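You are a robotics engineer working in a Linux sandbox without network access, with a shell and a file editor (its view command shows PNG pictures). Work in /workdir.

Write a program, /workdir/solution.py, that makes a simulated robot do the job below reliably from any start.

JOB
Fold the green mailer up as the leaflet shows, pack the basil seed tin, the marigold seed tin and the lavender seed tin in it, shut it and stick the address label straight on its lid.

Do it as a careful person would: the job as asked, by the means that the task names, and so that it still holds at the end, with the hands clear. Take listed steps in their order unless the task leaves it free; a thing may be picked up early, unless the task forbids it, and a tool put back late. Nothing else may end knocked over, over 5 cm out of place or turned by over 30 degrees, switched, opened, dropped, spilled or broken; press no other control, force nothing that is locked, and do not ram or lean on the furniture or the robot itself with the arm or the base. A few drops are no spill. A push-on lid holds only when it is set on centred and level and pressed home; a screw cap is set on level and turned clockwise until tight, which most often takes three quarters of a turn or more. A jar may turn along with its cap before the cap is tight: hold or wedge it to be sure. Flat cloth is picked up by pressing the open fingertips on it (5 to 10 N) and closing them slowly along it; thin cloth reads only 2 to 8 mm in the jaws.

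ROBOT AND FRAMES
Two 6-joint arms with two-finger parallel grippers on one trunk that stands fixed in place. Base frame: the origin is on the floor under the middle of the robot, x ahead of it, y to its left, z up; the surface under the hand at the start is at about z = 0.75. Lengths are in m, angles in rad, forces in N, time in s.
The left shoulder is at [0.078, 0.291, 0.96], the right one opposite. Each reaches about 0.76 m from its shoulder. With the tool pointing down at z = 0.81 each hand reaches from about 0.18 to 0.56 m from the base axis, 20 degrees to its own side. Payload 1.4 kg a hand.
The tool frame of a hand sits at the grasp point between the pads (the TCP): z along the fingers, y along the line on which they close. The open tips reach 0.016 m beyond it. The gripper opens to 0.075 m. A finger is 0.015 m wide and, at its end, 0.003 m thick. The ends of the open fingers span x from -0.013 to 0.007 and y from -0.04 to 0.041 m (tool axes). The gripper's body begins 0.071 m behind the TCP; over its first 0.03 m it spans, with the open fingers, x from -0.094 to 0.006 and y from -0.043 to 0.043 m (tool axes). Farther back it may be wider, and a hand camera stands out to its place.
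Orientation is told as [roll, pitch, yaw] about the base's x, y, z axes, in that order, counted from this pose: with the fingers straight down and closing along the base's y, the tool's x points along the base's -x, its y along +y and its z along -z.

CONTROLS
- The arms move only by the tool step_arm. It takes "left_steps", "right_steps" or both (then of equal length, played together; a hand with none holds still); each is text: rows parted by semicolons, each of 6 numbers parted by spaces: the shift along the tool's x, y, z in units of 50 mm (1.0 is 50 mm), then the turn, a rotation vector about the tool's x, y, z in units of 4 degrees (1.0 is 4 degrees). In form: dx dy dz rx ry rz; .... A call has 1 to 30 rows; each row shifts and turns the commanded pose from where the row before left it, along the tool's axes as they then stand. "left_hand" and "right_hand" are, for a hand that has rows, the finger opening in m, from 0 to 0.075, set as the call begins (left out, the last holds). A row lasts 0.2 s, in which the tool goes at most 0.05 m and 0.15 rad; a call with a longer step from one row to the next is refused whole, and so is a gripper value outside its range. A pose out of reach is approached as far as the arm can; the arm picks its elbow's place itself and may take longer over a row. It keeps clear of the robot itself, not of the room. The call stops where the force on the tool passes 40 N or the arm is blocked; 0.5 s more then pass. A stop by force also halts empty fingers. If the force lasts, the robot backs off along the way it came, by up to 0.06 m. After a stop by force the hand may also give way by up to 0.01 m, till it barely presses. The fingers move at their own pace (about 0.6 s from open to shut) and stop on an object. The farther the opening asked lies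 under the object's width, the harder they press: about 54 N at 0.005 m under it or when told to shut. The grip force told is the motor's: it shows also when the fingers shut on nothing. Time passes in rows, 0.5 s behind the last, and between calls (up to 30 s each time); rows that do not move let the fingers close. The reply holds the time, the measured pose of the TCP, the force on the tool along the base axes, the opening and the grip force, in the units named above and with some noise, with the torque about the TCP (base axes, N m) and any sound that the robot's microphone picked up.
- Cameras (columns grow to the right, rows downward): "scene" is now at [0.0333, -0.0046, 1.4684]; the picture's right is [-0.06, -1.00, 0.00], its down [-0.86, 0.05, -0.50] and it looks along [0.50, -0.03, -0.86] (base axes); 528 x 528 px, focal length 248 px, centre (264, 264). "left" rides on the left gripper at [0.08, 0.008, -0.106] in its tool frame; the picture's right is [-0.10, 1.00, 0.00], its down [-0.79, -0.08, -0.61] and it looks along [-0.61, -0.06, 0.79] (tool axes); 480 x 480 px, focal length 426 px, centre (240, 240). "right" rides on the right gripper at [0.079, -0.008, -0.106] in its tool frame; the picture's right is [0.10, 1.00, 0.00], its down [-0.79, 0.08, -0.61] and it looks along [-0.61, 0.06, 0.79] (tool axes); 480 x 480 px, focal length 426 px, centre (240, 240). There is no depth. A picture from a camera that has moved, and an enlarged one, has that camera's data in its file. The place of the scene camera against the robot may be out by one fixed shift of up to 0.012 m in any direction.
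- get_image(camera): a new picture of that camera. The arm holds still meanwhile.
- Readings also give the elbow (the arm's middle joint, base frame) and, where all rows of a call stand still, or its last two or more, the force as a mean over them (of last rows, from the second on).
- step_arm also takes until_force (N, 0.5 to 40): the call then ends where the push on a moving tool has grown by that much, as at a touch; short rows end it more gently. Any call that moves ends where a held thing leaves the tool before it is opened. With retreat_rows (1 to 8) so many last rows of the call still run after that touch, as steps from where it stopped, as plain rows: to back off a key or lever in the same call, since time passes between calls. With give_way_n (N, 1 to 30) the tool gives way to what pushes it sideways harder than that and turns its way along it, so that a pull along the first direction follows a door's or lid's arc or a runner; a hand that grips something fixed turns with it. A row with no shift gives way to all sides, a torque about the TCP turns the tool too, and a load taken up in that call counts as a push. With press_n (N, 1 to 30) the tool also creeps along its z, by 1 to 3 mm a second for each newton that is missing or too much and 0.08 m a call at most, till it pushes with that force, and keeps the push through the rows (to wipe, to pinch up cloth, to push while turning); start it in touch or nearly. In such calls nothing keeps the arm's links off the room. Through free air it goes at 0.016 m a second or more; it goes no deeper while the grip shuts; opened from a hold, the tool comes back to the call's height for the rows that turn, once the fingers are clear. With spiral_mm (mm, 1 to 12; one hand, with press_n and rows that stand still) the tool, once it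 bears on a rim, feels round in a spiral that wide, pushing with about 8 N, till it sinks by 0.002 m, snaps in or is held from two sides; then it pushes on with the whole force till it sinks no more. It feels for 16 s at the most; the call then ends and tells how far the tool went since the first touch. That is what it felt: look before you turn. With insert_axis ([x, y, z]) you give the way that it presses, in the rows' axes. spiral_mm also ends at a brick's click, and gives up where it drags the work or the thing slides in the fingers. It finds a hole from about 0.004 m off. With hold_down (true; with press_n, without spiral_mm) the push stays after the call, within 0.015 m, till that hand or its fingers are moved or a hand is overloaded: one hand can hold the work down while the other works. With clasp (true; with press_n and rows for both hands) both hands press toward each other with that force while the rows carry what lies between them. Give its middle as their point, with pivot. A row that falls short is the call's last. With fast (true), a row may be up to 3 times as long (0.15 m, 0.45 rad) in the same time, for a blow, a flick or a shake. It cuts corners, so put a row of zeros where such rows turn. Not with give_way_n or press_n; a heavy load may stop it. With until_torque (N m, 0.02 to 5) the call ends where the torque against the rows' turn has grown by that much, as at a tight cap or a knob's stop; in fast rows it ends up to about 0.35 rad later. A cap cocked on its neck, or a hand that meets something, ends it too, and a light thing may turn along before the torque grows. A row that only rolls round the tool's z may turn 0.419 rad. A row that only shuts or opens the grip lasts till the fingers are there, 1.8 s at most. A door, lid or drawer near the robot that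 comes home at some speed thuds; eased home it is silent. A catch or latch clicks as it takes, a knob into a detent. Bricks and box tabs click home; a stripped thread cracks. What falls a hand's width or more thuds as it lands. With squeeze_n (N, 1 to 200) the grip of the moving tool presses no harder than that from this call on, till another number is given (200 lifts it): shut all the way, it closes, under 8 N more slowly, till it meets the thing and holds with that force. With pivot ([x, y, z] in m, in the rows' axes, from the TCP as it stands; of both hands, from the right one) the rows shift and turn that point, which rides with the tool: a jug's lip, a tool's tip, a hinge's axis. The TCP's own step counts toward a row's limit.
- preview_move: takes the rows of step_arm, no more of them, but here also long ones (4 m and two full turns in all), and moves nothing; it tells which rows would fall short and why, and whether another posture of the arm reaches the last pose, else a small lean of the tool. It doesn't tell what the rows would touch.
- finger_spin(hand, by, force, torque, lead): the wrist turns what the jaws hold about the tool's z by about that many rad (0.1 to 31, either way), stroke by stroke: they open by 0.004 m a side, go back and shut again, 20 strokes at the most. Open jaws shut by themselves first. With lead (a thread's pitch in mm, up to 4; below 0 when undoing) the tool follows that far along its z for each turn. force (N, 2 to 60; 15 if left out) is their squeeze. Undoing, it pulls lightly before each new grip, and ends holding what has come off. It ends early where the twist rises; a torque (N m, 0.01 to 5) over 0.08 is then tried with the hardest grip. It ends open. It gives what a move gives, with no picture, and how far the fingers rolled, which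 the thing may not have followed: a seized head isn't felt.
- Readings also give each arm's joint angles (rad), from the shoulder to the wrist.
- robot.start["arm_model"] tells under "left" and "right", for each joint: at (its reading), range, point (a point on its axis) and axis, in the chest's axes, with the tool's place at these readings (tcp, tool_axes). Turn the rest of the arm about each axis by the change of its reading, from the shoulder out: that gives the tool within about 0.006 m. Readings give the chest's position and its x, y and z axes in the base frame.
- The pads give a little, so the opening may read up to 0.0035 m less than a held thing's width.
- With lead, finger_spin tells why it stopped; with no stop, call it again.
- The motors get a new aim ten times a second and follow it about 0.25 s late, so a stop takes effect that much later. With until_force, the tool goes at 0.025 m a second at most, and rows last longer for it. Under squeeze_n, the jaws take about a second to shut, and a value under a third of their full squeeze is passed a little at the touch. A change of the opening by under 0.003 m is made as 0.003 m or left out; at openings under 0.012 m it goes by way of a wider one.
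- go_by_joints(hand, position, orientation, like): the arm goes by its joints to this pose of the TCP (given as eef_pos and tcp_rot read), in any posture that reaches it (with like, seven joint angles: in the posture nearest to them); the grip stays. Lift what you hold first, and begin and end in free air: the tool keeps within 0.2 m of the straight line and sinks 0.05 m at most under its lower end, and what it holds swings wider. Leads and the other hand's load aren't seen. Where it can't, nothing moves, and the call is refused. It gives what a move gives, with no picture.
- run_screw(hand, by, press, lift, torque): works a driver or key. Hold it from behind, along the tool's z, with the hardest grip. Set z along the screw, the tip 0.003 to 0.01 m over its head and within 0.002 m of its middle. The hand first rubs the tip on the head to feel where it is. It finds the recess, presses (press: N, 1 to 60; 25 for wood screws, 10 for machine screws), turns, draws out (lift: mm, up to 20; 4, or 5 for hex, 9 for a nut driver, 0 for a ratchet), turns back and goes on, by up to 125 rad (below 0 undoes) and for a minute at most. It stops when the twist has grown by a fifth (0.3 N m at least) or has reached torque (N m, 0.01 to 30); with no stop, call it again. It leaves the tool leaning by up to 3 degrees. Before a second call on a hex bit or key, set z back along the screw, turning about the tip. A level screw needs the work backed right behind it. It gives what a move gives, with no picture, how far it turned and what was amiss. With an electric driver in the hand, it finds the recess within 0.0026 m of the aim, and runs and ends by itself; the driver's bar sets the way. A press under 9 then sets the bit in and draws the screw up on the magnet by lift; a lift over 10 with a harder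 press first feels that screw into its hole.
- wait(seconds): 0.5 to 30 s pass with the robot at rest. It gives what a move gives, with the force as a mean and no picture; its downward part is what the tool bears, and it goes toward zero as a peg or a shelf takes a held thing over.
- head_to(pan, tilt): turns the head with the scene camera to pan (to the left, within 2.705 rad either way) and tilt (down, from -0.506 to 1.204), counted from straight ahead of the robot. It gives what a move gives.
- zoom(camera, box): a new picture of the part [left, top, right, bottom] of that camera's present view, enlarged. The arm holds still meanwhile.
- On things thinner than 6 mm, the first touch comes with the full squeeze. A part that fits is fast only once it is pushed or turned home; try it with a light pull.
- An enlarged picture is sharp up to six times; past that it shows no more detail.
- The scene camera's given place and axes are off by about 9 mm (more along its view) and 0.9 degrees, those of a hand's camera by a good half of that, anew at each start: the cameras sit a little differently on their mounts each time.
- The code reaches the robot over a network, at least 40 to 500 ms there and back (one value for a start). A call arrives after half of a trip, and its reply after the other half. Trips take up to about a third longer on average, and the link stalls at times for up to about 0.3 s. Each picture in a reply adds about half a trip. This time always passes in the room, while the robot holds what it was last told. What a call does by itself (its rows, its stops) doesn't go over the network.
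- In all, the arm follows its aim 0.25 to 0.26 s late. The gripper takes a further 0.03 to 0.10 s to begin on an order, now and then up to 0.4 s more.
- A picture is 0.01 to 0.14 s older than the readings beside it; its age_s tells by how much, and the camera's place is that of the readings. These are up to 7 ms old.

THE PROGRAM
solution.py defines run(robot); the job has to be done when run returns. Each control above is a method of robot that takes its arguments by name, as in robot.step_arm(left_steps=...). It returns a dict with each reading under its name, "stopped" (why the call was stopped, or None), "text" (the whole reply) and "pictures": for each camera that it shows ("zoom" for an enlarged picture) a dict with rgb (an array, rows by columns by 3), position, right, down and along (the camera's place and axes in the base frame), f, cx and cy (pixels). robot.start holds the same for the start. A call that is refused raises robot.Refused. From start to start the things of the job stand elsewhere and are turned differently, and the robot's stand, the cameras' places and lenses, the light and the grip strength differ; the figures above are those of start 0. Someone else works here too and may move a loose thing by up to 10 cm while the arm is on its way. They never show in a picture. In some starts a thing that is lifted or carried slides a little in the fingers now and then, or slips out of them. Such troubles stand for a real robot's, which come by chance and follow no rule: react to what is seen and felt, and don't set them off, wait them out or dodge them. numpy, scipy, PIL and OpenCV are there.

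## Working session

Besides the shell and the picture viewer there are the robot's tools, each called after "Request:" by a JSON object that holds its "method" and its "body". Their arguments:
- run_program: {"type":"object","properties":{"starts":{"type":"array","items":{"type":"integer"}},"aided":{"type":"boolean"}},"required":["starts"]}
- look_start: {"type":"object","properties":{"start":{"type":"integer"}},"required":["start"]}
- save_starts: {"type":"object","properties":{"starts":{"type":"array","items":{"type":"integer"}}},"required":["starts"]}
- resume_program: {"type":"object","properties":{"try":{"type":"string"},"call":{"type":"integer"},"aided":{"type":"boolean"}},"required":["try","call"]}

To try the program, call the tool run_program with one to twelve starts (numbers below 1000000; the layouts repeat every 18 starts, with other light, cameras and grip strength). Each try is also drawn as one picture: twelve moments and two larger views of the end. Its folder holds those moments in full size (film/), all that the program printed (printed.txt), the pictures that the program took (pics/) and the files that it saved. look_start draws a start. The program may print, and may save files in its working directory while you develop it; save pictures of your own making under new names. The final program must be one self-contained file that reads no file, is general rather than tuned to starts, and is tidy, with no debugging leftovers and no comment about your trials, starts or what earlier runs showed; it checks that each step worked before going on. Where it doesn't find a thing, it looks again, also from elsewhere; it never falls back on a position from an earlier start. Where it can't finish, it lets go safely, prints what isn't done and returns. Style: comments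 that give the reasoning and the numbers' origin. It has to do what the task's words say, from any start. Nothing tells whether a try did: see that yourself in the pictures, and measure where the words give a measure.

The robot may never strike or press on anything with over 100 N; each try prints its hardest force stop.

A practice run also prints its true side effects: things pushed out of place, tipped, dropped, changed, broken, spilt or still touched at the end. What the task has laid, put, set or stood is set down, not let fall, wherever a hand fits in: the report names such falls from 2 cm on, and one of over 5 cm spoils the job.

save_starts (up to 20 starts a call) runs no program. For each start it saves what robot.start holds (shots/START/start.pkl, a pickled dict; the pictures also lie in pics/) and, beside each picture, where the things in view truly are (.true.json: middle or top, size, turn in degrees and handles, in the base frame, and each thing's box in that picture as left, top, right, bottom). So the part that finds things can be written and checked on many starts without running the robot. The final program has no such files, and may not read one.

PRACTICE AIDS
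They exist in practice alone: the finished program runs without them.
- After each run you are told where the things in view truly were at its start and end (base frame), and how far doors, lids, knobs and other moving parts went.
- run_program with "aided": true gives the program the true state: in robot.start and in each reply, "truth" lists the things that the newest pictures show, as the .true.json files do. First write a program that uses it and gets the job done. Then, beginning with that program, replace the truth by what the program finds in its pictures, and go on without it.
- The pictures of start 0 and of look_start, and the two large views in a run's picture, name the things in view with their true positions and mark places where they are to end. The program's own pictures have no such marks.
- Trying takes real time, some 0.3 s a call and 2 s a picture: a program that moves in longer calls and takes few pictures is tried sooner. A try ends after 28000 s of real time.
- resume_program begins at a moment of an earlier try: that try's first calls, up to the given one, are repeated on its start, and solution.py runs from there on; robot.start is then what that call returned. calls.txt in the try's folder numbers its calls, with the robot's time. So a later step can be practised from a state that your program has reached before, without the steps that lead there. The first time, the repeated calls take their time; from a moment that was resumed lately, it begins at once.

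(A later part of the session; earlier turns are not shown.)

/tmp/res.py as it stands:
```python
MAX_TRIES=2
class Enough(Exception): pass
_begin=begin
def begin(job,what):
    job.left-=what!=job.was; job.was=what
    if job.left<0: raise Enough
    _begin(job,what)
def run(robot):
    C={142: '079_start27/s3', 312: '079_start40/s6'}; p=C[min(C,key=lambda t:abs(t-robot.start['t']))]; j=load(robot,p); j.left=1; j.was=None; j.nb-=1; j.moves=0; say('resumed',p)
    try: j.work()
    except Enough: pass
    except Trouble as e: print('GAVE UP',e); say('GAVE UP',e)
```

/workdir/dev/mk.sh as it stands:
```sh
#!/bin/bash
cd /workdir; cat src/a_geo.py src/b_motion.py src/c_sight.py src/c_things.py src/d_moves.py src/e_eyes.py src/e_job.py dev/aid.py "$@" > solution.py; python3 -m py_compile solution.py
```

```bash
cd /workdir; cat src/e_eyes.py
```

```text
# ---------------------------------------------------------------- keeping track

WORKPLACE = np.array([420, -60, TABLE_Z])  # the middle of what the two arms reach
ALL_OVER = [WORKPLACE + (0, y, 0) for y in (0, 330, -280)]


class Watcher(Body):
    """Knows the room. frame and angles are the mailer as it was last seen, or as a step should have left it."""

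    def __init__(self, robot):
        super().__init__(robot)
        self.arms = {side: hand.arm for side, hand in self.hands.items()}
        self.frame, self.angles, self.seen_angles = None, dict.fromkeys(PANELS, 0), dict.fromkeys(PANELS, 0)
        self.calibration, self.packed, self.peeled, self.on_lid, self.sighted = None, set(), False, None, {}
        # Until the table has been seen, the hands keep above anything that may stand on it.
        self.table, self.things = block((700, 0, TABLE_Z + 30), (1000, 3000, 200)), {}

    def blocks(self):
        mailer = [] if self.frame is None else mailer_blocks(self.frame, self.angles)
        return [self.table, *ROBOT, *self.things.values(), *mailer]

    def park(self, *sides):
        for side in sides:
            hand = self.hands[side]
            if np.abs(hand.goal - PARKED).max() > .01:
                try:
                    self.travel(side, PARKED, self.blocks())
                except Trouble:
                    # The mailer may not be as it was expected; from higher up it matters less.
                    with suppress(Trouble):
                        self.move({side: shift(0, 0, 60) @ hand.tip})
                    self.travel(side, PARKED, [self.table, *ROBOT, *self.things.values()])

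    def zoom(self, point, half):
        """An enlarged scene picture that spans half to either side of a point."""
        lens, seen = self.robot.start["pictures"]["scene"], apply(inverse(self.calibration.scene), point)
        size = len(lens["rgb"])
        radius = int(np.clip(half * lens["f"] / seen[2], size / 12, size / 2))
        u, v = np.clip(seen[:2] / seen[2] * lens["f"] + (lens["cx"], lens["cy"]), radius, size - radius).astype(int).tolist()
        data = self.robot.zoom(camera="scene", box=[u - radius, v - radius, u + radius, v + radius])["pictures"]["zoom"]
        self.last = data  #D
        return Picture(data, self.calibration.scene)

    def overview(self):
        return self.zoom(WORKPLACE, 660)

    def hand_picture(self, side):
        """A picture of the hand's camera, and the joint readings that go with it."""
        arm, data = self.arms[side], self.robot.get_image(camera=NAME[side])["pictures"][NAME[side]]
        q = arm.refine(camera_pose(data) @ inverse(arm.lens) @ TIP, self.hands[side].q)
        q = q - PLAY * self.hands[side].lead
        self.last = data  #D
        return Picture(data, arm.camera(q)), q

    def views(self, half, points):
        """Pictures of the points with each point: the scene camera's and, if they don't serve, a hand's from above."""
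        for point in points:
            yield self.zoom(point, half), point
        for point in points:
            side = LEFT if point[1] > 0 else RIGHT
            toward = unit([*(self.arms[side].foot - point[:2]), 0])
            try:
                # The point is then in the upper half of the picture, clear of the fingers.
                self.travel(side, hand_pose(point, Z + .3 * toward, toward) @ shift(44, 0, -184), self.blocks(), 75)
                picture, _ = self.hand_picture(side)
            except Trouble:
                continue
            finally:
                self.park(side)
            yield picture, point

    def seek(self, what, find, half, points):
        for picture, point in self.views(half, points):
            found = find(picture, point)
            if found is not None:
                return found
        raise Trouble(f"the {what} is nowhere to be seen")

    def sight_blank(self):
        """Finds the flat blank with the scene camera, and tells whether it still lies where it lay."""
        for half in (290, 330, 260, 400):
            frame = find_mailer(self.overview(), {}, range(-180, 180, 6))
            picture = self.zoom(apply(frame, (0, 60, 0)), half)
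            frame, _ = refine_mailer(picture, frame, {}, (20, 12, 6, 3))
            fit = fit_camera(picture, frame, 12)
            if fit:
                frame = box_frame(*place_of(self.calibration.scene @ inverse(fit[0])))
                if self.frame is not None and (gap(frame, self.frame) < np.array([4, 1])).all():
                    return True
                self.calibration.new_place(frame, *fit)
                self.frame = self.calibration.frame
                return False
        raise Trouble("the flat mailer is not in view")

    def calibrate(self, side):
        """The readings put a hand up to 25 mm from where it is, so each arm views the blank from many sides."""
        for _ in range(3):
            known = len(self.calibration.views)
            for q in survey_views(self.arms[side], self.frame, self.obstacles(side, self.blocks()), 16):
                try:
                    self.travel(side, q, self.blocks())
                except Trouble:
                    continue
                self.call("wait", seconds=.5)
                picture, q = self.hand_picture(side)
                fit = fit_camera(picture, self.frame, 45 if len(self.calibration.views) < known + 3 else 20)
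                callog(self, side, picture, q, fit)  #D
                if fit:
                    self.calibration.add(side, q, *fit)
                    self.frame = self.calibration.frame
            self.park(side)
            count = len(self.calibration.views)
            if not self.sight_blank():
                self.calibration.forget(known, count)
                self.frame = self.calibration.frame
            elif count - known >= 10:
                return
        raise Trouble(f"the {NAME[side]} arm could not be measured against the mailer")

    def see_room(self):
        """The table's edge, and what the arms and the mailer have to keep away from."""
        picture = self.overview()
        self.edge, self.backdrop = find_table_edge(picture, self.frame), (blind_spots(picture, self.frame), picture.f, picture.centre)
        self.table = block((self.edge + 500, 0, TABLE_Z - 50), (1000, 3000, 100))
        self.things["leaflet"] = block((find_leaflet(picture, self.frame) + 70, 0, TABLE_Z + 150), (140, 1000, 400))
        self.note(self.seek("tray", lambda picture, _: find_tray(picture), 660, ALL_OVER), None)
        self.note(None, self.seek("label", lambda picture, point: find_label(picture, point, 650, TABLE_Z + FEEDER_TOP), 660, ALL_OVER))

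    def note(self, tray, label):
        """New poses of the tray and of the label on its feeder; None for one that was not seen."""
        if tray is not None:
            self.tray, self.things["tray"] = tray, block(tray @ shift(0, 0, 20), (TRAY_SIDE + 6, TRAY_SIDE + 6, 42))
        if label is not None:
            self.label, self.things["feeder"] = label, block(label @ shift(24, 0, -FEEDER_TOP / 2), (145, 120, FEEDER_TOP))

    def survey(self):
        self.park(RIGHT, LEFT)
        self.call("head_to", pan=-.08, tilt=1.05)  # toward the workplace
        self.calibration = Calibration(self.arms, camera_pose(self.robot.get_image(camera="scene")["pictures"]["scene"]))
        self.sight_blank()
        self.see_room()
        for side in (RIGHT, LEFT):
            self.calibrate(side)
        self.see_room()

    def look(self):
        """With the hands out of the way, sees where the things are and how far the mailer has got."""
        self.park(RIGHT, LEFT)
        picture = self.overview()
        self.note(find_tray(picture), None if self.peeled else find_label(picture, self.label[:3, 3], 170, TABLE_Z + FEEDER_TOP))
        pixels = np.argwhere(picture.mailer())[:, ::-1]
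        middle = picture.cast((pixels.min(0) + pixels.max(0)) / 2, TABLE_Z)
        self.watched = middle, np.ptp(pixels, axis=0).max() / 2 / picture.scale(middle) + 45
        picture = self.zoom(*self.watched)
        self.was_green = cv2.dilate(picture.green.astype(np.uint8), disc(6 * picture.scale(middle))) > 0
        guesses = [self.angles] + [self.seen_angles] * (self.angles != self.seen_angles)
        before = self.frame, [dict(guess) for guess in guesses], picture.taken_over(*self.backdrop)  #D
        tracker = Tracker(picture, picture.taken_over(*self.backdrop))
        self.frame, self.angles = tracker.track(self.frame, guesses)
        if lid_down(self.angles):
            state = nearly_shut(picture, self.frame, self.angles)
            say('nearly shut', state[1]["lid"], 'fault %.0f' % tracker.fault(*state), 'tracker', angs(self.angles))  #D
            if tracker.fault(*state) < 600:  # a tuck that has stayed outside makes it about 1800
                self.frame, self.angles = state
            self.on_lid = find_label(picture, apply(self.frame, LABEL_AT), 90, TABLE_Z + LABEL_AT[2])
        looklog(self, picture, *before)  #D
        self.seen_angles = dict(self.angles)
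        if tuck_folded(self.angles) and self.angles["lid"] < 20:
            inside = find_tins(picture, self.frame[:3, 3], 75, 2)
            self.packed |= {name for name, foot in inside.items() if (np.abs(apply(inverse(self.frame), foot)[:2]) < (68, 42)).all()}

    def glance(self):
        """Someone may move the mailer while a hand is on its way. The arms hide some green, but add none."""
        picture = self.zoom(*self.watched)
        scale = picture.scale(self.watched[0])
        near = cv2.dilate(picture.silhouette(self.frame, self.angles).astype(np.uint8), disc(40 * scale)) > 0
        area = tidy(picture.green & near & ~self.was_green, 0, 1.5 * scale).sum() / scale ** 2
        glancelog(self, area)  #D
        if area > 250:
            raise Trouble("the mailer has been moved")

    def confirm(self, what, point, seen):
        """The same for a thing that the scene camera had at point; seen holds what the hand's camera has found there.
        That camera may be dazzled, so a thing that is still at the same point on the next try is taken without it."""
        unmoved = np.linalg.norm(self.sighted.get(what, 0) - point) < 4
        self.sighted[what] = point
        say('confirm', what, [(other - point).round() for other in seen])  #D
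        if not unmoved and not any(np.linalg.norm(other - point) < 11 for other in seen):
            raise Trouble(f"the {what} is not seen where it was")
```

```bash
cd /workdir; cat src/c_sight.py
```

```text
# ---------------------------------------------------------------- seeing the mailer

HIDDEN_X = 195  # up to here the robot's shoulder plate hides the table from the scene camera


def blobs(mask):
    """The connected parts of a mask, the largest first."""
    count, labels, stats, _ = cv2.connectedComponentsWithStats(mask.astype(np.uint8))
    return [labels == k for k in 1 + np.argsort(-stats[1:, cv2.CC_STAT_AREA])[:12]]


def disc(radius):
    return cv2.getStructuringElement(cv2.MORPH_ELLIPSE, (2 * int(round(radius)) + 1,) * 2)


def tidy(mask, bridge, speck):
    """Closes gaps and then drops specks, each up to the given radius in pixels."""
    return cv2.morphologyEx(cv2.morphologyEx(mask.astype(np.uint8), cv2.MORPH_CLOSE, disc(bridge)), cv2.MORPH_OPEN, disc(speck)) > 0


def sample(image, pixels):
    return map_coordinates(image, [pixels[..., 1], pixels[..., 0]], order=1, mode="nearest")


class Picture:
    """place is the camera's pose in the base frame, with z along its view."""

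    def __init__(self, data, place):
        self.place, self.f, self.centre = place, data["f"], np.array([data["cx"], data["cy"]]) - .5
        self.rgb = cv2.GaussianBlur(np.asarray(data["rgb"], np.float32), (0, 0), .7)
        red, self.level, blue = np.moveaxis(self.rgb, -1, 0)
        self.excess = self.level - (red + blue) / 2
        # The card reads about 0.35 on this scale in light and in shade, table and robot 0 or less.
        self.green = (self.level - np.maximum(red, blue)) / (self.level + 15) > .1

    def project(self, points, place=None):
        seen = apply(inverse(self.place if place is None else place), points)
        return self.centre + self.f * seen[..., :2] / np.maximum(seen[..., 2:], 1)

    def cast(self, pixels, z):
        """The points at height z that are seen at these pixels."""
        pixels = np.asarray(pixels, float)
        rays = np.concatenate([(pixels - self.centre) / self.f, np.ones_like(pixels[..., :1])], -1) @ self.place[:3, :3].T
        return self.place[:3, 3] + rays * (z - self.place[2, 3]) / rays[..., 2:]

    def scale(self, point):
        """Pixels per mm at a point."""
        return self.f / apply(inverse(self.place), point)[2]

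    def shows(self, pixels):
        return ((pixels > 3) & (pixels < len(self.rgb) - 4)).all(-1)

    def top_view(self, xs, ys, z):
        """Colours on a level grid; rows go with xs and columns with ys."""
        pixels = self.project(np.stack(np.broadcast_arrays(xs[:, None], ys, z), -1)).astype(np.float32)
        return cv2.remap(self.rgb, pixels, None, cv2.INTER_LINEAR)

    def taken_over(self, mask, f, centre):
        """A mask of another picture from the same place, in this one's pixels."""
        warp = np.c_[self.f / f * np.eye(2), self.centre - self.f / f * centre]
        return cv2.warpAffine(mask.astype(np.float32), warp, self.green.shape[::-1]) > .1

    def mailer(self):
        """The largest green patch; the card's tan cut edges are bridged."""
        found = blobs(tidy(self.green, 2, 1))
        if not found:
            raise Trouble("the mailer is not in view")
        return found[0]

    def silhouette(self, frame, angles):
        poses, mask = panel_poses(angles), np.zeros(self.green.shape, np.uint8)
        for name, (_, _, _, outline) in PANELS.items():
            cv2.fillConvexPoly(mask, np.int32(self.project(apply(frame @ poses[name], outline)) * 8), 1, shift=3)
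        return mask > 0


def blank_map():
    """The number of the panel at each mm of the flat blank, whose origin is at (300, 300)."""
    ys, xs = np.mgrid[-300:300, -300:300]
    numbers = np.full(xs.shape, -1)
    for number, (_, _, _, outline) in enumerate(PANELS.values()):
        inside = [(b[0] - a[0]) * (ys - a[1]) >= (b[1] - a[1]) * (xs - a[0]) for a, b in zip(outline, np.roll(outline, -1, 0))]
        numbers[np.all(inside, 0)] = number
    return numbers


BLANK = blank_map()


def panel_at(points):
    index = np.clip(np.rint(np.nan_to_num(points[..., :2])) + 300, 0, 599).astype(int)
    return BLANK[index[..., 1], index[..., 0]]


def edge_samples():
    """Points 6 apart round each panel: the panel's number, the point, the edge's direction, and whether it is cut."""
    rows = []
    for number, (_, _, _, outline) in enumerate(PANELS.values()):
        for a, b in zip(outline, np.roll(outline, -1, 0)):
            count = int(np.linalg.norm(b - a) / 6)
            rows += [(number, a + (b - a) * (k + .5) / count, unit(b - a)) for k in range(count)]
    numbers, points, directions = map(np.array, zip(*rows))
    beyond, names = panel_at(points + 1.2 * np.cross(directions, Z)), list(PANELS)
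    hinged = [b >= 0 and (PANELS[names[a]][0] == names[b] or PANELS[names[b]][0] == names[a]) for a, b in zip(numbers, beyond)]
    return numbers, points, directions, ~np.array(hinged)


EDGE_PANEL, EDGE_POINT, EDGE_DIRECTION, EDGE_CUT = edge_samples()


def stacked_poses(angles):
    return np.array(list(panel_poses(angles).values()))


def carried(poses, points):
    """Each point moved by its own pose."""
    return np.einsum("nij,nj->ni", poses[:, :3, :3], points) + poses[:, :3, 3]


class Edges:
    """The edges of the mailer that a camera should see, and what its picture has near them.
    camera is that camera's pose in the box frame."""

    def __init__(self, picture, camera, angles, radius):
        poses, eye = stacked_poses(angles), camera[:3, 3]
        undo = np.linalg.inv(poses)
        eyes = apply(undo, eye[None])

        def first_card(points):
            """How far along the ray to each point (1 is at the point) it first meets the card."""
            rays = apply(undo, points) - eyes
            way = (MID - eyes[..., 2]) / np.where(np.abs(rays[..., 2]) < 1e-9, 1e-9, rays[..., 2])
            return np.where(panel_at(eyes + way[..., None] * rays) == np.arange(len(poses))[:, None], way, np.inf).min(0)

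        # The green ends at the rim of the face that is turned to the camera.
        facing = np.sign(eyes[:, 0, 2] - MID)[EDGE_PANEL, None]
        flat = EDGE_POINT + facing * Z
        points = carried(poses[EDGE_PANEL], flat)
        rays, ways = points - eye, carried(poses[EDGE_PANEL], flat + EDGE_DIRECTION) - points
        depth = np.linalg.norm(rays, axis=1)
        outward = np.cross(rays, ways) * facing
        outward /= np.linalg.norm(outward, axis=1)[:, None]
        at, within, close, beyond = (first_card(points + way * outward) for way in (0, -3, 2, 4.5))
        outer = np.isinf(close) & np.isinf(beyond)
        near = (at > 1 - 3 / depth) & np.isfinite(within) & (outer | EDGE_CUT)
        # Where the tan cut shows before other card, the green begins again at the far rim. Of a panel seen edge-on, that is all.
        far = (at > 1 - 3 / depth) & np.isfinite(beyond) & EDGE_CUT & ((np.cross(poses[EDGE_PANEL, :3, 2], ways) * rays).sum(1) > .6 * depth)
        self.panel, self.flat = np.r_[EDGE_PANEL[near], EDGE_PANEL[far]], np.vstack([flat[near], (flat - 2 * facing * Z)[far]])
        self.outer, points = np.r_[outer[near], outer[far]], carried(poses[self.panel], self.flat)
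        self.pixels = picture.project(points, camera)
        normals = picture.project(points + np.vstack([outward[near], -outward[far]]), camera) - self.pixels
        self.normals = normals / np.linalg.norm(normals, axis=1)[:, None]

        # Beyond an outer edge there is no more green. Across an inner one, it is broken by the cut or changes its shade.
        offsets = np.arange(-radius - 1.5, radius + 1.6, .5)
        lines = self.pixels[:, None] + offsets[:, None] * self.normals[:, None]
        excess, level = sample(picture.excess, lines), sample(picture.level, lines)
        ending = (excess[:, :-4] - excess[:, 4:]) / (excess.max(1, keepdims=True).clip(0) + 6)
        shading = np.abs(level[:, :-4] - level[:, 4:]) / (level.max(1, keepdims=True) + 10) * (np.arange(len(lines)) < near.sum())[:, None]
        clear = 1 - sample(picture.green.view(np.uint8), lines[:, 4:] + 5 * self.normals[:, None])
        response = np.where(self.outer[:, None], ending * clear, np.maximum(ending, 1.5 * shading))
        response *= (excess[:, :-4] > .05 * level[:, :-4] + 1) * picture.shows(self.pixels)[:, None]
        offsets = offsets[2:-2]
        best = 1 + (response * np.exp(-.8 * (offsets / radius) ** 2))[:, 1:-1].argmax(1)
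        before, self.strength, after = (response[np.arange(len(best)), best + k] for k in (-1, 0, 1))
        self.offsets = offsets[best] + .5 * np.clip(.5 * (before - after) / np.minimum(before - 2 * self.strength + after, -1e-6), -1, 1)
        self.picture, self.found = picture, self.strength > np.where(self.outer, .25, .15)

    def misses(self, camera, angles, which):
        """How far (pixels) the edges of a mailer in this state lie from those that were found."""
        pixels = self.picture.project(carried(stacked_poses(angles)[self.panel[which]], self.flat[which]), camera)
        return ((pixels - self.pixels[which]) * self.normals[which]).sum(1) - self.offsets[which]


def fit_camera(picture, frame, reach):
    """The camera's pose in the box frame from the outline of the flat blank, which is sought within reach
    pixels, and the covariance of that pose (as a nudge in the box frame). None if the outline does not fit."""
    camera = inverse(frame) @ picture.place
    for radius in [r for r in (45, 45, 30, 20, 12, 8, 5, 3, 3) if r <= reach]:
        edges = Edges(picture, camera, {}, radius)
        which = edges.outer & edges.found
        if which.sum() < 25:
            return None
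        fit = least_squares(lambda x: np.r_[edges.misses(nudge(x) @ camera, {}, which), x * (.1 if radius > 10 else .01)],
                            np.zeros(6), loss="cauchy", f_scale=max(.4, radius / 5))
        camera = nudge(fit.x) @ camera
    if (np.abs(fit.fun[:-6]) < 1).sum() < max(25, .7 * which.sum()):
        return None
    # Neighbouring points err alike, so each counts as a whole pixel off.
    return camera, np.linalg.inv(fit.jac.T @ fit.jac)


def find_mailer(picture, angles, yaws):
    """A rough frame for the mailer from its green patch alone."""
    patch = picture.mailer()

    def middle(mask):
        return picture.cast(np.argwhere(mask).mean(0)[::-1], TABLE_Z)[:2]

    target, options = middle(patch), []
    for yaw in yaws:
        at = target
        for _ in range(2):
            at = at + target - middle(picture.silhouette(box_frame(*at, yaw), angles))
        options.append(((picture.silhouette(box_frame(*at, yaw), angles) ^ patch).sum(), *at, yaw))
    return box_frame(*min(options)[1:])


def refine_mailer(picture, frame, angles, radii, expected={}, ignored=()):
    """The frame, and those angles that have an expected value, fitted to the edges found within ever
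    smaller radii (pixels). The edges of the ignored panels are left out."""
    def state(x):
        return inverse(box_frame(*x[:3])) @ picture.place, {**angles, **dict(zip(expected, x[3:]))}

    def misfit(x):
        # An expectation counts like a few points of an edge.
        return np.r_[edges.misses(*state(x), which) * np.where(edges.outer, 1, .7)[which], (x[3:] - [*expected.values()]) * .3]

    x = np.r_[place_of(frame), [angles[name] for name in expected]]
    for radius in radii:
        edges = Edges(picture, *state(x), radius)
        which = edges.found & np.array([name not in ignored for name in PANELS])[edges.panel]
        misses, step = misfit(x), np.zeros(len(x))
        slopes = np.array([misfit(x + probe) - misses for probe in np.eye(len(x)) / 10]).T * 10
        for _ in range(8):  # least squares in which the points that lie far off count ever less
            weighted = slopes.T / (1 + ((misses + slopes @ step) / max(.6, radius / 5)) ** 2)
            step = -np.linalg.solve(weighted @ slopes + .02 * np.eye(len(x)), weighted @ misses)
        x = x + step
    return box_frame(*x[:3]), state(x)[1]


def blind_spots(picture, frame):
    """In a picture of the flat blank, all other green (the leaflet's drawings), and what the robot hides."""
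    blank = cv2.dilate(picture.silhouette(frame, {}).astype(np.uint8), disc(4)) > 0
    spots = cv2.dilate((picture.green & ~blank).astype(np.uint8), disc(1.5))
    rows, columns = np.indices(spots.shape)
    return (spots > 0) | (picture.cast(np.dstack([columns, rows]), TABLE_Z)[..., 0] < HIDDEN_X + 5)


def open_hinges(angles):
    """The creases that can still turn, each before those that it carries, with the angles they may have."""
    hinges = {"back": (0, 100), "lid": (-min(angles["back"], 70), 92), "tuck": (-10, 125), "front": (0, 105)}
    for side in (RIGHT, LEFT):
        hinges["wing", side] = -10, 115
        if not rolled(angles, side):
            hinges.update({("front ear", side): (-60, 115), ("back ear", side): (-60, 115), ("outer", side): (0, 84), ("inner", side): (0, 150)})
    if rolled(angles, RIGHT) and rolled(angles, LEFT):
        del hinges["front"], hinges["back"]
    return hinges


class Tracker:
    """Fits the mailer's frame and angles to a picture. A state is a pair of these. Where the picture
    is blind, green or the lack of it tells nothing."""
    LID = ["back", "lid", "tuck", ("wing", RIGHT), ("wing", LEFT), ("back ear", RIGHT), ("back ear", LEFT)]

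    def __init__(self, picture, blind):
        self.picture, self.patch, self.blind = picture, picture.mailer(), blind | (picture.level < 28)  # deep shade has no colour
        self.scale = picture.scale(picture.cast(picture.centre, TABLE_Z))
        # Tins and label make holes in the green of a finished tray.
        outline = cv2.findContours(self.patch.astype(np.uint8), cv2.RETR_EXTERNAL, cv2.CHAIN_APPROX_SIMPLE)[0]
        self.filled = cv2.fillPoly(np.zeros(self.patch.shape, np.uint8), outline, 1) > 0

    def unexplained(self, frame, angles):
        return (self.picture.silhouette(frame, angles) ^ (self.patch if "front" in open_hinges(angles) else self.filled)) & ~self.blind

    def fault(self, frame, angles):
        """The area (square mm) of the greatest part of the picture that the state gets wrong."""
        return sum(blob.sum() for blob in blobs(tidy(self.unexplained(frame, angles), 0, 2.5 * self.scale))[:1]) / self.scale ** 2

    def misfit(self, frame, angles, guess):
        """Area that the state gets wrong (square cm), less a reward for each edge that is where it says.
        Where the picture does not tell, the guess stands."""
        edges = Edges(self.picture, inverse(frame) @ self.picture.place, angles, 1.5 * self.scale)
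        return (self.unexplained(frame, angles).sum() / self.scale ** 2 / 100 - (np.minimum(edges.strength, .4) - .14).sum()
                + sum(min(abs(angles[name] - guess[name]), 30) for name in guess) / 12)

    def best(self, frame, angles, changes, guess):
        return min(({**angles, **change} for change in [{}, *changes]), key=lambda option: self.misfit(frame, option, guess))

    def placed(self, frame, angles):
        """The frame from afar. The lid may lean other than guessed, and would pull it astray."""
        ignored = self.LID if angles["front"] > 30 and not lid_down(angles) else ()
        return refine_mailer(self.picture, frame, angles, np.array([18, 10, 5]) * self.scale, ignored=ignored)[0]

    def near(self, frame, angles, guess, *reaches):
        """Turns one crease after the other to its best angle within reach, and then fits them all together."""
        for reach in reaches:
            for name, (low, high) in open_hinges(angles).items():
                values = angles[name] + np.arange(-reach, reach + 1, 4 if reach < 30 else 6)
                angles = self.best(frame, angles, [{name: a} for a in values if low <= a <= high], guess)
            hinges = open_hinges(angles)
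            frame, angles = refine_mailer(self.picture, frame, angles, np.array([4, 2.5]) * self.scale, {name: guess[name] for name in hinges})
            angles.update({name: np.clip(angles[name], *hinges[name]) for name in hinges})
        return frame, angles

    def anywhere(self, frame, guess):
        """Tries all the shapes of the lid with its wall, and of each side."""
        backs = [guess["back"]] if rolled(guess, RIGHT) else range(0, 100, 8)
        angles = self.best(frame, guess, [{"back": back, "lid": lid} for back in backs for lid in range(-64, 92, 6) if back + lid >= 0], guess)
        for side in (RIGHT, LEFT) if angles["back"] > 50 else ():
            shapes = [(90, 90, 90)] + [(outer, max(0, roll - 90) / 2, min(roll, 45 + roll / 2)) for outer in range(0, 81, 10) for roll in range(0, 181, 12)]
            angles = self.best(frame, angles, [dict(zip([(name, side) for name in ("outer", "top", "inner")], shape)) for shape in shapes], guess)
        return self.near(frame, angles, guess, 16, 180)

    def track(self, frame, guesses):
        """The state that is seen; frame is where the mailer should be, and the guesses are its likely shapes."""
        def least(options):
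            return min(options, key=lambda option: self.misfit(*option))

        options, yaws = [], place_of(frame)[2] + np.arange(-45, 46, 5)
        for guess in guesses:
            frames = frame, self.placed(frame, guess), self.placed(find_mailer(self.picture, guess, yaws), guess)
            leaning = [{"lid": guess["lid"] + a} for a in range(-24, 25, 6)]
            options.append(least((placed, self.best(placed, guess, leaning, guess), guess) for placed in frames))
        best = least((*self.near(*option, 24), option[2]) for option in options)
        best = *self.near(*best, 180), best[2]
        if self.fault(*best[:2]) > 400:
            frames = [self.placed(frame, best[2]), self.placed(find_mailer(self.picture, best[1], yaws), best[2])]
            best = least([best] + [(*self.anywhere(placed, best[2]), best[2]) for placed in frames])
        return self.near(refine_mailer(self.picture, *best[:2], [8 * self.scale])[0], *best[1:], 8)


def nearly_shut(picture, frame, angles):
    """The state of a mailer whose lid is all but shut. The lid's outline then tells little, but its lit top ends
    at the shaded tuck: the first step in the light is sought along the way that their crease takes as the lid shuts."""
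    def state(opened):
        return {**angles, "back": 90, "lid": 90 - opened, "tuck": 90 + .8 * opened, ("wing", RIGHT): 90, ("wing", LEFT): 90}

    openings, crease = np.arange(36, -9, -1.0), [(x, TUCK_Y + 1.5, 0) for x in range(-68, 69, 2)]
    for _ in range(2):
        points = np.vstack([apply(frame @ panel_poses(state(opened))["lid"], crease) for opened in openings])
        light = np.log(sample(picture.level, picture.project(points)) + 10).reshape(len(openings), -1)
        steps = np.abs(np.median(light[3:] - light[:-3], axis=1))
        first = np.argmax(steps > min(.12, .8 * steps.max()))
        opened = max(0, openings[first + np.argmax(steps[first:first + 4])] + 1)  # so that a lid pressed home reads 0
        if globals().get('VERBOSE'): print('      steps', np.int32(steps * 100), opened)  #D
        frame, _ = refine_mailer(picture, frame, state(opened), np.array([4, 2.5]) * picture.scale(frame[:3, 3]), ignored=Tracker.LID)
    return frame, state(opened)
```

```bash
cd /workdir; cat src/d_moves.py
```

```text
# ---------------------------------------------------------------- the hands' poses, in the box frame

PARKED = np.array([-.8, -.2, 1.95, 1.15, 1.57, 0])  # joints: drawn back and swung out of the scene camera's view


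def lean(right, back):
    """Direction from the fingertips to the wrist of a hand that leans by so many degrees."""
    return unit([np.tan(np.radians(right)), np.tan(np.radians(back)), 1])


def back_off(distance):
    return shift(0, 0, -distance)


def touching(point, back, camera, finger=None, width=0):
    """Pose that has at point the camera-side corner of the fingertip which lies toward finger."""
    axes = hand_pose((0, 0, 0), back, camera)
    across = 0 if finger is None else np.sign(axes[:3, 1] @ finger) * width / 2
    return shift(*(point - apply(axes, (6, across, 0)))) @ axes


def along(keys, parts):
    keys = np.array(keys, float)
    return [a + (b - a) * f for a, b in zip(keys, keys[1:]) for f in np.linspace(0, 1, parts + 1)[1:]]


def holds(side, spots, force, *states, leans=(14, 25, 36), twists=(0, -45, 45, -90, 90)):
    """Shut fingers that press on one of the spots, leaning any way that clears the card in these states."""
    card, roles = Obstacles([panel for angles in states for panel in mailer_blocks(np.eye(4), angles, spots[0][2] + 6)]), []
    for slope in leans:
        for heading, twist in grid(range(0, 360, 30), twists if slope < 30 else twists[:3]):
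            back, camera = (cos(heading) * sin(slope), sin(heading) * sin(slope), cos(slope)), (cos(heading + twist), sin(heading + twist), 0)
            roles += [Role(side, [(touching(np.array(spot), back, np.array(camera)), 0)], force) for spot in spots]
    return [role for role in roles if card.distance(role.balls[:, :3], role.balls[:, 3]) > 3]


def drag_grips(angles):
    """Both hands on the shut lid, or on the flat blank and so far apart that they turn it without slipping."""
    if lid_down(angles):
        return teams(*[holds(side, [(side * 62, 0, 51)], 9, leans=(12, 22), twists=(0, -90, 90)) for side in (RIGHT, LEFT)], 20)
    spots = [(110, 0, 2), (160, 0, 2), (95, 168, 2), (30, 230, 2)]
    rights, lefts = (holds(side, [(side * x, y, z) for x, y, z in spots], 9, angles, leans=(12,), twists=(0, -90, 90)) for side in (RIGHT, LEFT))
    return [(a, b) for a in rights for b in lefts if np.linalg.norm((a.tip - b.tip)[:3, 3]) > 210]


def wall_grips(angles):
    """Pinches on the front wall, beside its thumb notch and clear of the lid."""
    wall, lid = panel_poses(angles)["front"], Obstacles(mailer_blocks(np.eye(4), angles, WALL + 8))
    tips = [wall @ hand_pose((x, -FLOOR_Y - 25, MID), (sin(out * camera), -cos(out), 0), camera * X)
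            for out in (15, 0, 35, -15) for camera in (1, -1) for x in (-35, 35)]
    roles = [Role(side, [(tip, 30), (tip @ back_off(40), 30)]) for tip in tips for side in (RIGHT, LEFT)]
    return alone(*[role for role in roles if lid.distance(role.balls[:, :3], role.balls[:, 3]) > 8])


class Edge:
    """The free edge of a flat flap. A fingertip is too blunt to get under it. So one finger presses on
    the card behind the crease, the other squeezes against the edge and lifts it by friction as the
    hand tilts; the crease keeps enough of that bend for a fingertip."""
    opening = 40

    def __init__(self, point, outward, span, camera, camera_lean, slope=30, first_tilt=-1.8):
        self.point, self.outward, self.span, self.camera, self.slope = np.array(point, float), outward, span, camera, slope
        self.upright, self.first_tilt = Z + camera * np.tan(np.radians(camera_lean)), first_tilt

    def pry(self, tilt):
        # Turned by 4 degrees so that the fingertip's lowest corner meets the edge first.
        heel = self.point - self.span * self.outward + 2 * Z
        flat = touching(heel, self.upright, self.camera, -self.outward, self.span + 6)
        return turn(cross(self.outward, Z), tilt, heel) @ turn(cross(self.outward, self.camera), 4, heel) @ flat

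    def lift(self, inward, z):
        """The hand leans outward by its slope, and the outer fingertip is so far within the flat edge."""
        back = self.upright + self.outward * np.tan(np.radians(self.slope))
        return touching(self.point - inward * self.outward + z * Z, back, self.camera, self.outward, self.opening)

    def role(self, side, *poses):
        return Role(side, [(self.pry(0), self.span + 6), (self.pry(28), self.span), *poses], PRY_FORCE, self)


PRY_FORCE = 18
FRONT_EDGES = [Edge((x, -103, 0), -Y, 62, camera * X, camera_lean, slope)
               for slope in (30, 20) for camera_lean in (16, 28, 5) for x in (-70, 70, -40, 40) for camera in (1, -1)]
# The back wall is folded with the lid pointing to the right: the robot is then toward +x.
TUCK_EDGE = Edge((0, 253.3, 0), Y, 62, X, 10, 35, -2.6)


def side_edge(side):
    return Edge((side * 188.5, -22, 0), side * X, 58, -Y, 14)


def front_arc(edge, angle):
    radius = np.interp(angle, [10, 60], [45, 38])
    return edge.lift(WALL - radius * cos(angle), 1 + radius * sin(angle))


def lid_grasp(back, lid, x=-15, y=TUCK_Y - 11):
    """The jaws reach over the tuck onto the lid and hold both as one flat piece."""
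    return panel_poses({"back": back, "lid": lid})["lid"] @ hand_pose((x, y, MID), (sin(9), cos(9), 0), X)


def ear_push(side, wall, angle, wall_angle):
    """Shut fingers on the outside of an ear of the "front" or "back" wall. A push high up would tip the
    wall inward and jam the ear on the card below it, so the tips begin low and rise. Later they sink
    again, and their drag keeps the wall from being pushed outward."""
    out, end = np.interp(angle, [20, 80], [38, 34]), -1 if wall == "front" else 1
    ear = panel_poses({wall: wall_angle, (wall + " ear", side): angle})[wall + " ear", side]
    x, y, _ = apply(ear, (side * (EAR_X + out), end * (FLOOR_Y + 14), -5))
    at = x, y, np.interp(angle, [0, 55, 150], [11, 25, 15])
    if wall == "front":
        return hand_pose(at, lean(side * 42, np.interp(angle, [10, 150], [-18, 7])), side * X)
    # Held sideways, the hand clears the lid's wing.
    return hand_pose(at, lean(side * np.interp(angle, [40, 120], [42, 28]), np.interp(angle, [10, 150], [4, -33])), -Y)


def ear_grasp(side, wall, wall_angle):
    """Pinch from above on an ear that is folded in."""
    _, crease, axis, _ = PANELS[wall]
    end = np.sign(crease[1])
    return turn(axis, wall_angle - 90, crease) @ hand_pose((side * EAR_X, end * (FLOOR_Y - 27), 28), lean(0, -12 - 8 * end), -Y)


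def inner_wall(side, outer, roll):
    """roll is the angle of the inner wall against the outer one; the narrow top takes little of it."""
    return panel_poses({("outer", side): outer, ("top", side): roll / 8, ("inner", side): roll * 7 / 8})["inner", side]


def on_inner_wall(side, outer, roll, depth):
    return apply(inner_wall(side, outer, roll), (side * (188.5 - depth), -12, 0))


def rim_push(side, roll, overlap, off=0):
    """Shut, upright fingers with the inner wall's rim on their back, so much above the tip. Pushed
    edgewise like this, the inner wall rises and the outer wall stays flat."""
    return touching(on_inner_wall(side, 0, roll, 0) + (side * (3.5 + off), 0, -overlap), lean(0, -14), -Y)


def face_push(side, roll):
    return touching(on_inner_wall(side, 0, roll, 19), lean(side * 25, -14), -Y, -side * X, 6)


def inner_grasp(side, outer, roll):
    return inner_wall(side, outer, roll) @ hand_pose((side * 166.5, -6, MID), (side * cos(14), -sin(14), 0), -Y)


def straddle(side, outer, height, slope, width):
    """The outer finger's tip on the outer wall, height from its crease; the other finger is over the box."""
    at = apply(turn(-side * Y, outer, (side * FLOOR_X, 0, MID)), (side * (FLOOR_X + height), -12, 0))
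    return touching(at, lean(side * slope, -14), -Y, side * X, width)


def ridge_press(side, swing, height, width=58):
    """The inner finger keeps the rolled wall shut with its straight edge, while the open hand swings
    round it by so many degrees until the other finger stands over the wall's ridge."""
    back = lean(side * np.interp(swing, [0, 80], [0, -4]), np.interp(swing, [0, 60], [-14, -28]))
    return touching(np.array([side * 80.5, -18, height]), back, (side * sin(swing), -cos(swing), 0), (-side, -1, 0), width)


def ridge_hold(side, y=0):
    """The sloping side of the shut fingers lies on a finished side wall, the hand well outside the box."""
    return hand_pose((side * 87, y, 52), lean(side * 34, 0), (-side * cos(35), -sin(35), 0)) @ shift(13, 0, 9)


def lid_poses(opened, tuck=0):
    """The panels with the tray finished and the lid opened by so many degrees; 90 is upright."""
    return panel_poses({"back": 90, "lid": 90 - opened, "tuck": tuck})


def tuck_grasp(side, out, opened=90, tuck=0):
    """Pinch over the tuck's rim; the hand leans out to its own side by so many degrees."""
    return lid_poses(opened, tuck)["tuck"] @ hand_pose((side * (out - 10), TUCK_Y + 19, MID), (side * sin(out), cos(out), 0), side * X)


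def over_tuck(side, out, opened, tuck):
    """The open jaws stand upright over the tuck's rim, the back finger the nearer to it."""
    rim, upright = (apply(lid_poses(*angles)["tuck"], TUCK_EDGE.point) for angles in ((opened, tuck), (90, 0)))
    return shift(*(rim - upright + (opened - 90) * np.array([0, -.3, .1]))) @ tuck_grasp(side, out)


def wing_push(side, angle):
    """Shut fingers on the outside of a wing of the upright lid."""
    wing = panel_poses({"back": 90, ("wing", side): angle})["wing", side]
    at = apply(wing, (side * (WING_X + np.interp(angle, [20, 80], [26, 29])), LID_Y + 60, -5))
    return hand_pose(at, lean(side * 52, np.interp(angle, [0, 150], [8, -35])), side * X)


def wing_pull(side, angle):
    """Shut fingers on its inside."""
    wing = panel_poses({"back": 90, ("wing", side): angle})["wing", side]
    return touching(apply(wing, (side * (WING_X + 32), LID_Y + 60, 2)), lean(side * 5, -50), side * X)


def lid_push(side, opened, width, forward):
    """The back finger is on the lid's outside, 27 from the tuck's crease, or hooks that crease while
    the lid leans back. The hand leans forward by so many degrees."""
    lid = lid_poses(opened)["lid"]
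    at = apply(lid, (side * 10, TUCK_Y - 27, 0)) if opened < 90 else apply(lid, (side * 10, TUCK_Y, 0)) - 25 * Z
    return touching(at, lean(side * 22, -forward), side * X, Y, width)


def wedge(opened, tuck):
    """The arguments of lid_push that put the front fingertip on the tuck, as far from the crease."""
    return opened, 54 * cos(tuck / 2) + 2, tuck / 2 - opened


def tin_grasp(foot, toward):
    """Pinch on a tin that stands at foot; the hand leans 25 degrees toward its camera's side."""
    return hand_pose(np.add(foot, 6 * Z), Z + np.tan(np.radians(25)) * np.array(toward), np.array(toward))


# The first tin goes to the back, the others in front of it on either side: 7 apart and clear of the wings.
TIN_PLACES = {"basil": tin_grasp((0, 20, 2), -Y), "marigold": tin_grasp((43, -5, 2), -X),
              "lavender": tin_grasp((-43, -5, 2), (-cos(20), -sin(20), 0))}


# The leaflet has the label 20 right of the lid's middle, its long side from front to back.
LABEL_HALF = np.array([30, 47.5, 0])
LABEL_AT = np.array([20, .5, 51])
LABEL_GRIPS = [(40, 1, 0), (45, 1, 0), (40, 1, 10), (45, 1, 10), (40, 1, 20)]  # pitch, camera and swing, the best first


def label_pinch(tip, ahead, pitch, camera, swing):
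    """The jaws on the end of a label that runs toward ahead. They slope by pitch and are swung in their
    own plane; camera is 1 to have the camera on the left."""
    return hand_pose(tip, Z * sin(pitch) - ahead * cos(pitch), camera * cross(Z, ahead)) @ turn(Y, swing)


def label_peel(label, grip):
    """The way to the free end of the label on its feeder, the grasp, and the way up and back that peels it off."""
    ahead = label[:3, 0]
    grasp = label_pinch(apply(label, (-32, 0, 2)), ahead, *grip)
    return [grasp @ back_off(60)] + [shift(*(up * Z - back * ahead)) @ grasp for back, up in ((0, 0), (4, 20), (22, 50), (35, 110))]


def label_lay(slope, grip, free=80):
    """The label's far end is on the lid, and its free length rises to the jaws at this slope."""
    return label_pinch(LABEL_AT + (0, LABEL_HALF[1] - free * cos(slope), free * sin(slope)), Y, *grip)


def lid_touch(side, x, y, out=25, back=0):
    return touching(LABEL_AT + (x, y, 0), lean(side * out, back), side * X)
```

```bash
cd /workdir; W=220 dev/seg.sh 086_start154 'roll over the left' | cut -c1-220; echo; W=220 dev/seg.sh 086_start154 'roll over the left' 2 | cut -c1-220; cat dev/seg.sh dev/rep.sh dev/res.sh
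```

```text
===== roll over the left side wall
place [404. -11. -11.] 1.00
pinched L p=[-142 -8 28] lag=[-1 2 0] F=[0 -2 3] w=1.0 | Lt=-0
lifted L p=[-108 -7 73] lag=[2 1 1] F=[-3 -4 -2] w=1.0 | Lo=56 Li=49
let go L p=[-116 -17 90] lag=[0 1 0] F=[0 0 -2] w=30.1 | Lo=28 Li=79
upright L p=[-60 -6 60] lag=[2 0 0] F=[-1 0 -1] w=73.6 | Lo=84
squeezed L p=[-83 -6 26] lag=[0 0 0] F=[0 -2 0] w=5.1 R p=[53 0 -2] lag=[-7 3 6] rot=2 F=[1 -1 22] w=0.0 | Lfe=90 Lo=91 Lt=50 Li=129
far hold R p=[75 -8 49] lag=[-2 0 1] F=[-1 0 12] w=0.0 |
opened L p=[-110 -11 29] lag=[0 -1 0] F=[4 2 -2] w=58.2 | Lt=40 Li=132
 [m1 #9]
swung L p=[-80 9 50] lag=[2 -1 -1] F=[4 1 1] w=57.9 | Lt=42 Li=130
f12 L p=[-79 5 34] lag=[1 3 6] F=[4 -1 13] w=58.2 | Lt=64 Li=112
f20 L p=[-80 2 30] lag=[2 6 10] F=[4 -2 21] w=58.6 | Lt=75 Li=101
f26 L p=[-81 0 24] lag=[3 8 15] rot=2 F=[5 -2 27] w=58.6 |
 SAYS 806 stopped in row 5 (left hand): the arm was blocked (hand on something outside); the commanded pose is now the measured one
 [m1 #10]
seen [405. -10. -12.] front=88 back=89 lid=-40 tuck=9 Rfe=90 Rbe=90 Ro=90 Rt=90 Ri=90 Rw=9 Lfe=93 Lbe=93 Lo=53 Lt=15 Li=104
look | front=88 back=87 lid=-38 tuck=7 Rfe=89 Rbe=89 Ro=90 Rt=90 Ri=90 Lfe=89 Lbe=88 Lo=52 Lt=36 Li=80
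===== roll over the left side wall
place [405. -10. -12.] 1.00
upright L p=[-59 -8 58] lag=[2 2 3] F=[-1 0 -3] w=73.9 | Lo=84
squeezed L p=[-82 -6 26] lag=[-1 0 0] F=[-1 -3 0] w=5.1 R p=[52 -1 -2] lag=[-8 1 6] F=[0 1 23] w=0.0 | Lbe=90 Lo=90 Lt=56 Li=124
far hold R p=[75 -8 49] lag=[-1 0 1] F=[0 0 12] w=0.0 |
opened L p=[-111 -11 29] lag=[1 -1 0] F=[2 2 -1] w=57.9 | Lt=53
 [m1 #11]
swung L p=[-80 10 49] lag=[2 -2 -1] F=[3 0 2] w=57.6 | Lt=56
f12 L p=[-79 6 32] lag=[1 2 7] F=[4 0 15] w=58.2 | Lt=87 Li=93
 SAYS 874 heard: click, click
f20 L p=[-80 3 28] lag=[2 5 11] F=[4 -2 21] w=58.6 | Lt=89
 [m1 #12]
seen [406. -10. -12.] front=89 back=89 lid=-37 tuck=9 Rfe=90 Rbe=90 Ro=90 Rt=90 Ri=90 Rw=11 Lfe=90 Lbe=90 Lo=90 Lt=90 Li=90 Lw=3
look | front=89 back=89 lid=-39 tuck=7 Rfe=90 Rbe=90 Ro=90 Rt=90 Ri=90 Lfe=90 Lbe=90 Lo=89 Lt=88 Li=92

===== roll over the left side wall
place [405. -10. -12.] 1.00
upright L p=[-59 -8 58] lag=[2 2 3] F=[-1 0 -3] w=73.9 | Lo=84
squeezed L p=[-82 -6 26] lag=[-1 0 0] F=[-1 -3 0] w=5.1 R p=[52 -1 -2] lag=[-8 1 6] F=[0 1 23] w=0.0 | Lbe=90 Lo=90 Lt=56 Li=124
far hold R p=[75 -8 49] lag=[-1 0 1] F=[0 0 12] w=0.0 |
opened L p=[-111 -11 29] lag=[1 -1 0] F=[2 2 -1] w=57.9 | Lt=53
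 [m1 #11]
swung L p=[-80 10 49] lag=[2 -2 -1] F=[3 0 2] w=57.6 | Lt=56
f12 L p=[-79 6 32] lag=[1 2 7] F=[4 0 15] w=58.2 | Lt=87 Li=93
 SAYS 874 heard: click, click
f20 L p=[-80 3 28] lag=[2 5 11] F=[4 -2 21] w=58.6 | Lt=89
 [m1 #12]
seen [406. -10. -12.] front=89 back=89 lid=-37 tuck=9 Rfe=90 Rbe=90 Ro=90 Rt=90 Ri=90 Rw=11 Lfe=90 Lbe=90 Lo=90 Lt=90 Li=90 Lw=3
look | front=89 back=89 lid=-39 tuck=7 Rfe=90 Rbe=90 Ro=90 Rt=90 Ri=90 Lfe=90 Lbe=90 Lo=89 Lt=88 Li=92
#!/bin/bash
# seg.sh run 'step words' [nth]: the log of one step
awk -v pat="$2" -v n="${3:-0}" '/^=====/{on=($0~pat); if(on)k++; if(n&&k!=n)on=0} on' /workdir/runs/$1/log.txt | grep -v 'SAVED\|^glance 0' | sed 's/array//g; s/np.float64//g; s/  */ /g; s/\[ /[/g; s/ tilt 0$//; s/ | box \[-\?[012] -\?[012]\] -\?[01]$//; s/rot=[01] //g; s/ (the readings are.*//' | cut -c1-${W:-170}
#!/bin/bash
# short report of a run: rep.sh 078
cd /workdir; for d in runs/$1_*; do echo "## $d"; grep -h '^=====\|^look\|TROUBLE\|^OFF\|^WRONG\|^gauge\|SAYS\|GAVE' $d/log.txt | python3 -c "
import sys,re
last={};o=''
for l in sys.stdin:
    l=l.rstrip()
    if l.startswith('====='):
        t=''.join(w[:3] for w in l[6:].split() if w not in('fold','the','in','up','over','on'))
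        if t!=last.get('t'): o+='\n'+t+':'
        else: o+=' *'
        last['t']=t
    elif l.startswith('look'):
        a=dict(re.findall(r'(\w+)=(-?\d+)',l)); b=re.search(r'box \[ *(-?\d+) +(-?\d+)\] (-?\d+)',l)
        o+=' '+' '.join(k+'='+v for k,v in a.items() if abs(int(v)-int(last.get(k,0)))>2); last.update({k:v for k,v in a.items() if abs(int(v)-int(last.get(k,0)))>2})
        if b and (max(abs(int(b[1])),abs(int(b[2])))>4 or abs(int(b[3]))>2): o+=' [%s %s %s]'%b.groups()
    else: o+=' <'+re.sub(r' R p=.*','',l).strip().replace('approached as far as the arm can','')[:150]+'>'
print(re.sub(' +',' ',o).strip().replace('\n',' | '))
"; tail -n 3 $d/printed.txt 2>/dev/null | grep -i 'error\|Traceback'; done
#!/bin/bash
# res.sh nsteps run/sN ... : build a solution that resumes at the saved step nearest in time and does so many steps
cd /workdir; n=$1; shift; python3 - "$n" "$@" > /tmp/res.py <<'P'
import sys,re
C={}
for p in sys.argv[2:]:
    run,s=p.split('/'); m=re.search(r'SAVED %s call (\d+) t=(\d+)'%s,open('/workdir/runs/%s/log.txt'%run).read()); C[int(m[2])]=p; print(run,'call',m[1],'t',m[2],file=sys.stderr)
print('''class Enough(Exception): pass
_begin=begin
def begin(job,what):
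    job.left-=what!=job.was; job.was=what
    if job.left<0: raise Enough
    _begin(job,what)
def run(robot):
    C=%r; p=C[min(C,key=lambda t:abs(t-robot.start['t']))]; j=load(robot,p); j.left=%s; j.was=None; j.nb-=1; j.moves=0; say('resumed',p)
    try: dev_work(j)
    except Enough: pass
'''%(C,sys.argv[1]))
P
dev/mk.sh /tmp/res.py $EXTRA
```

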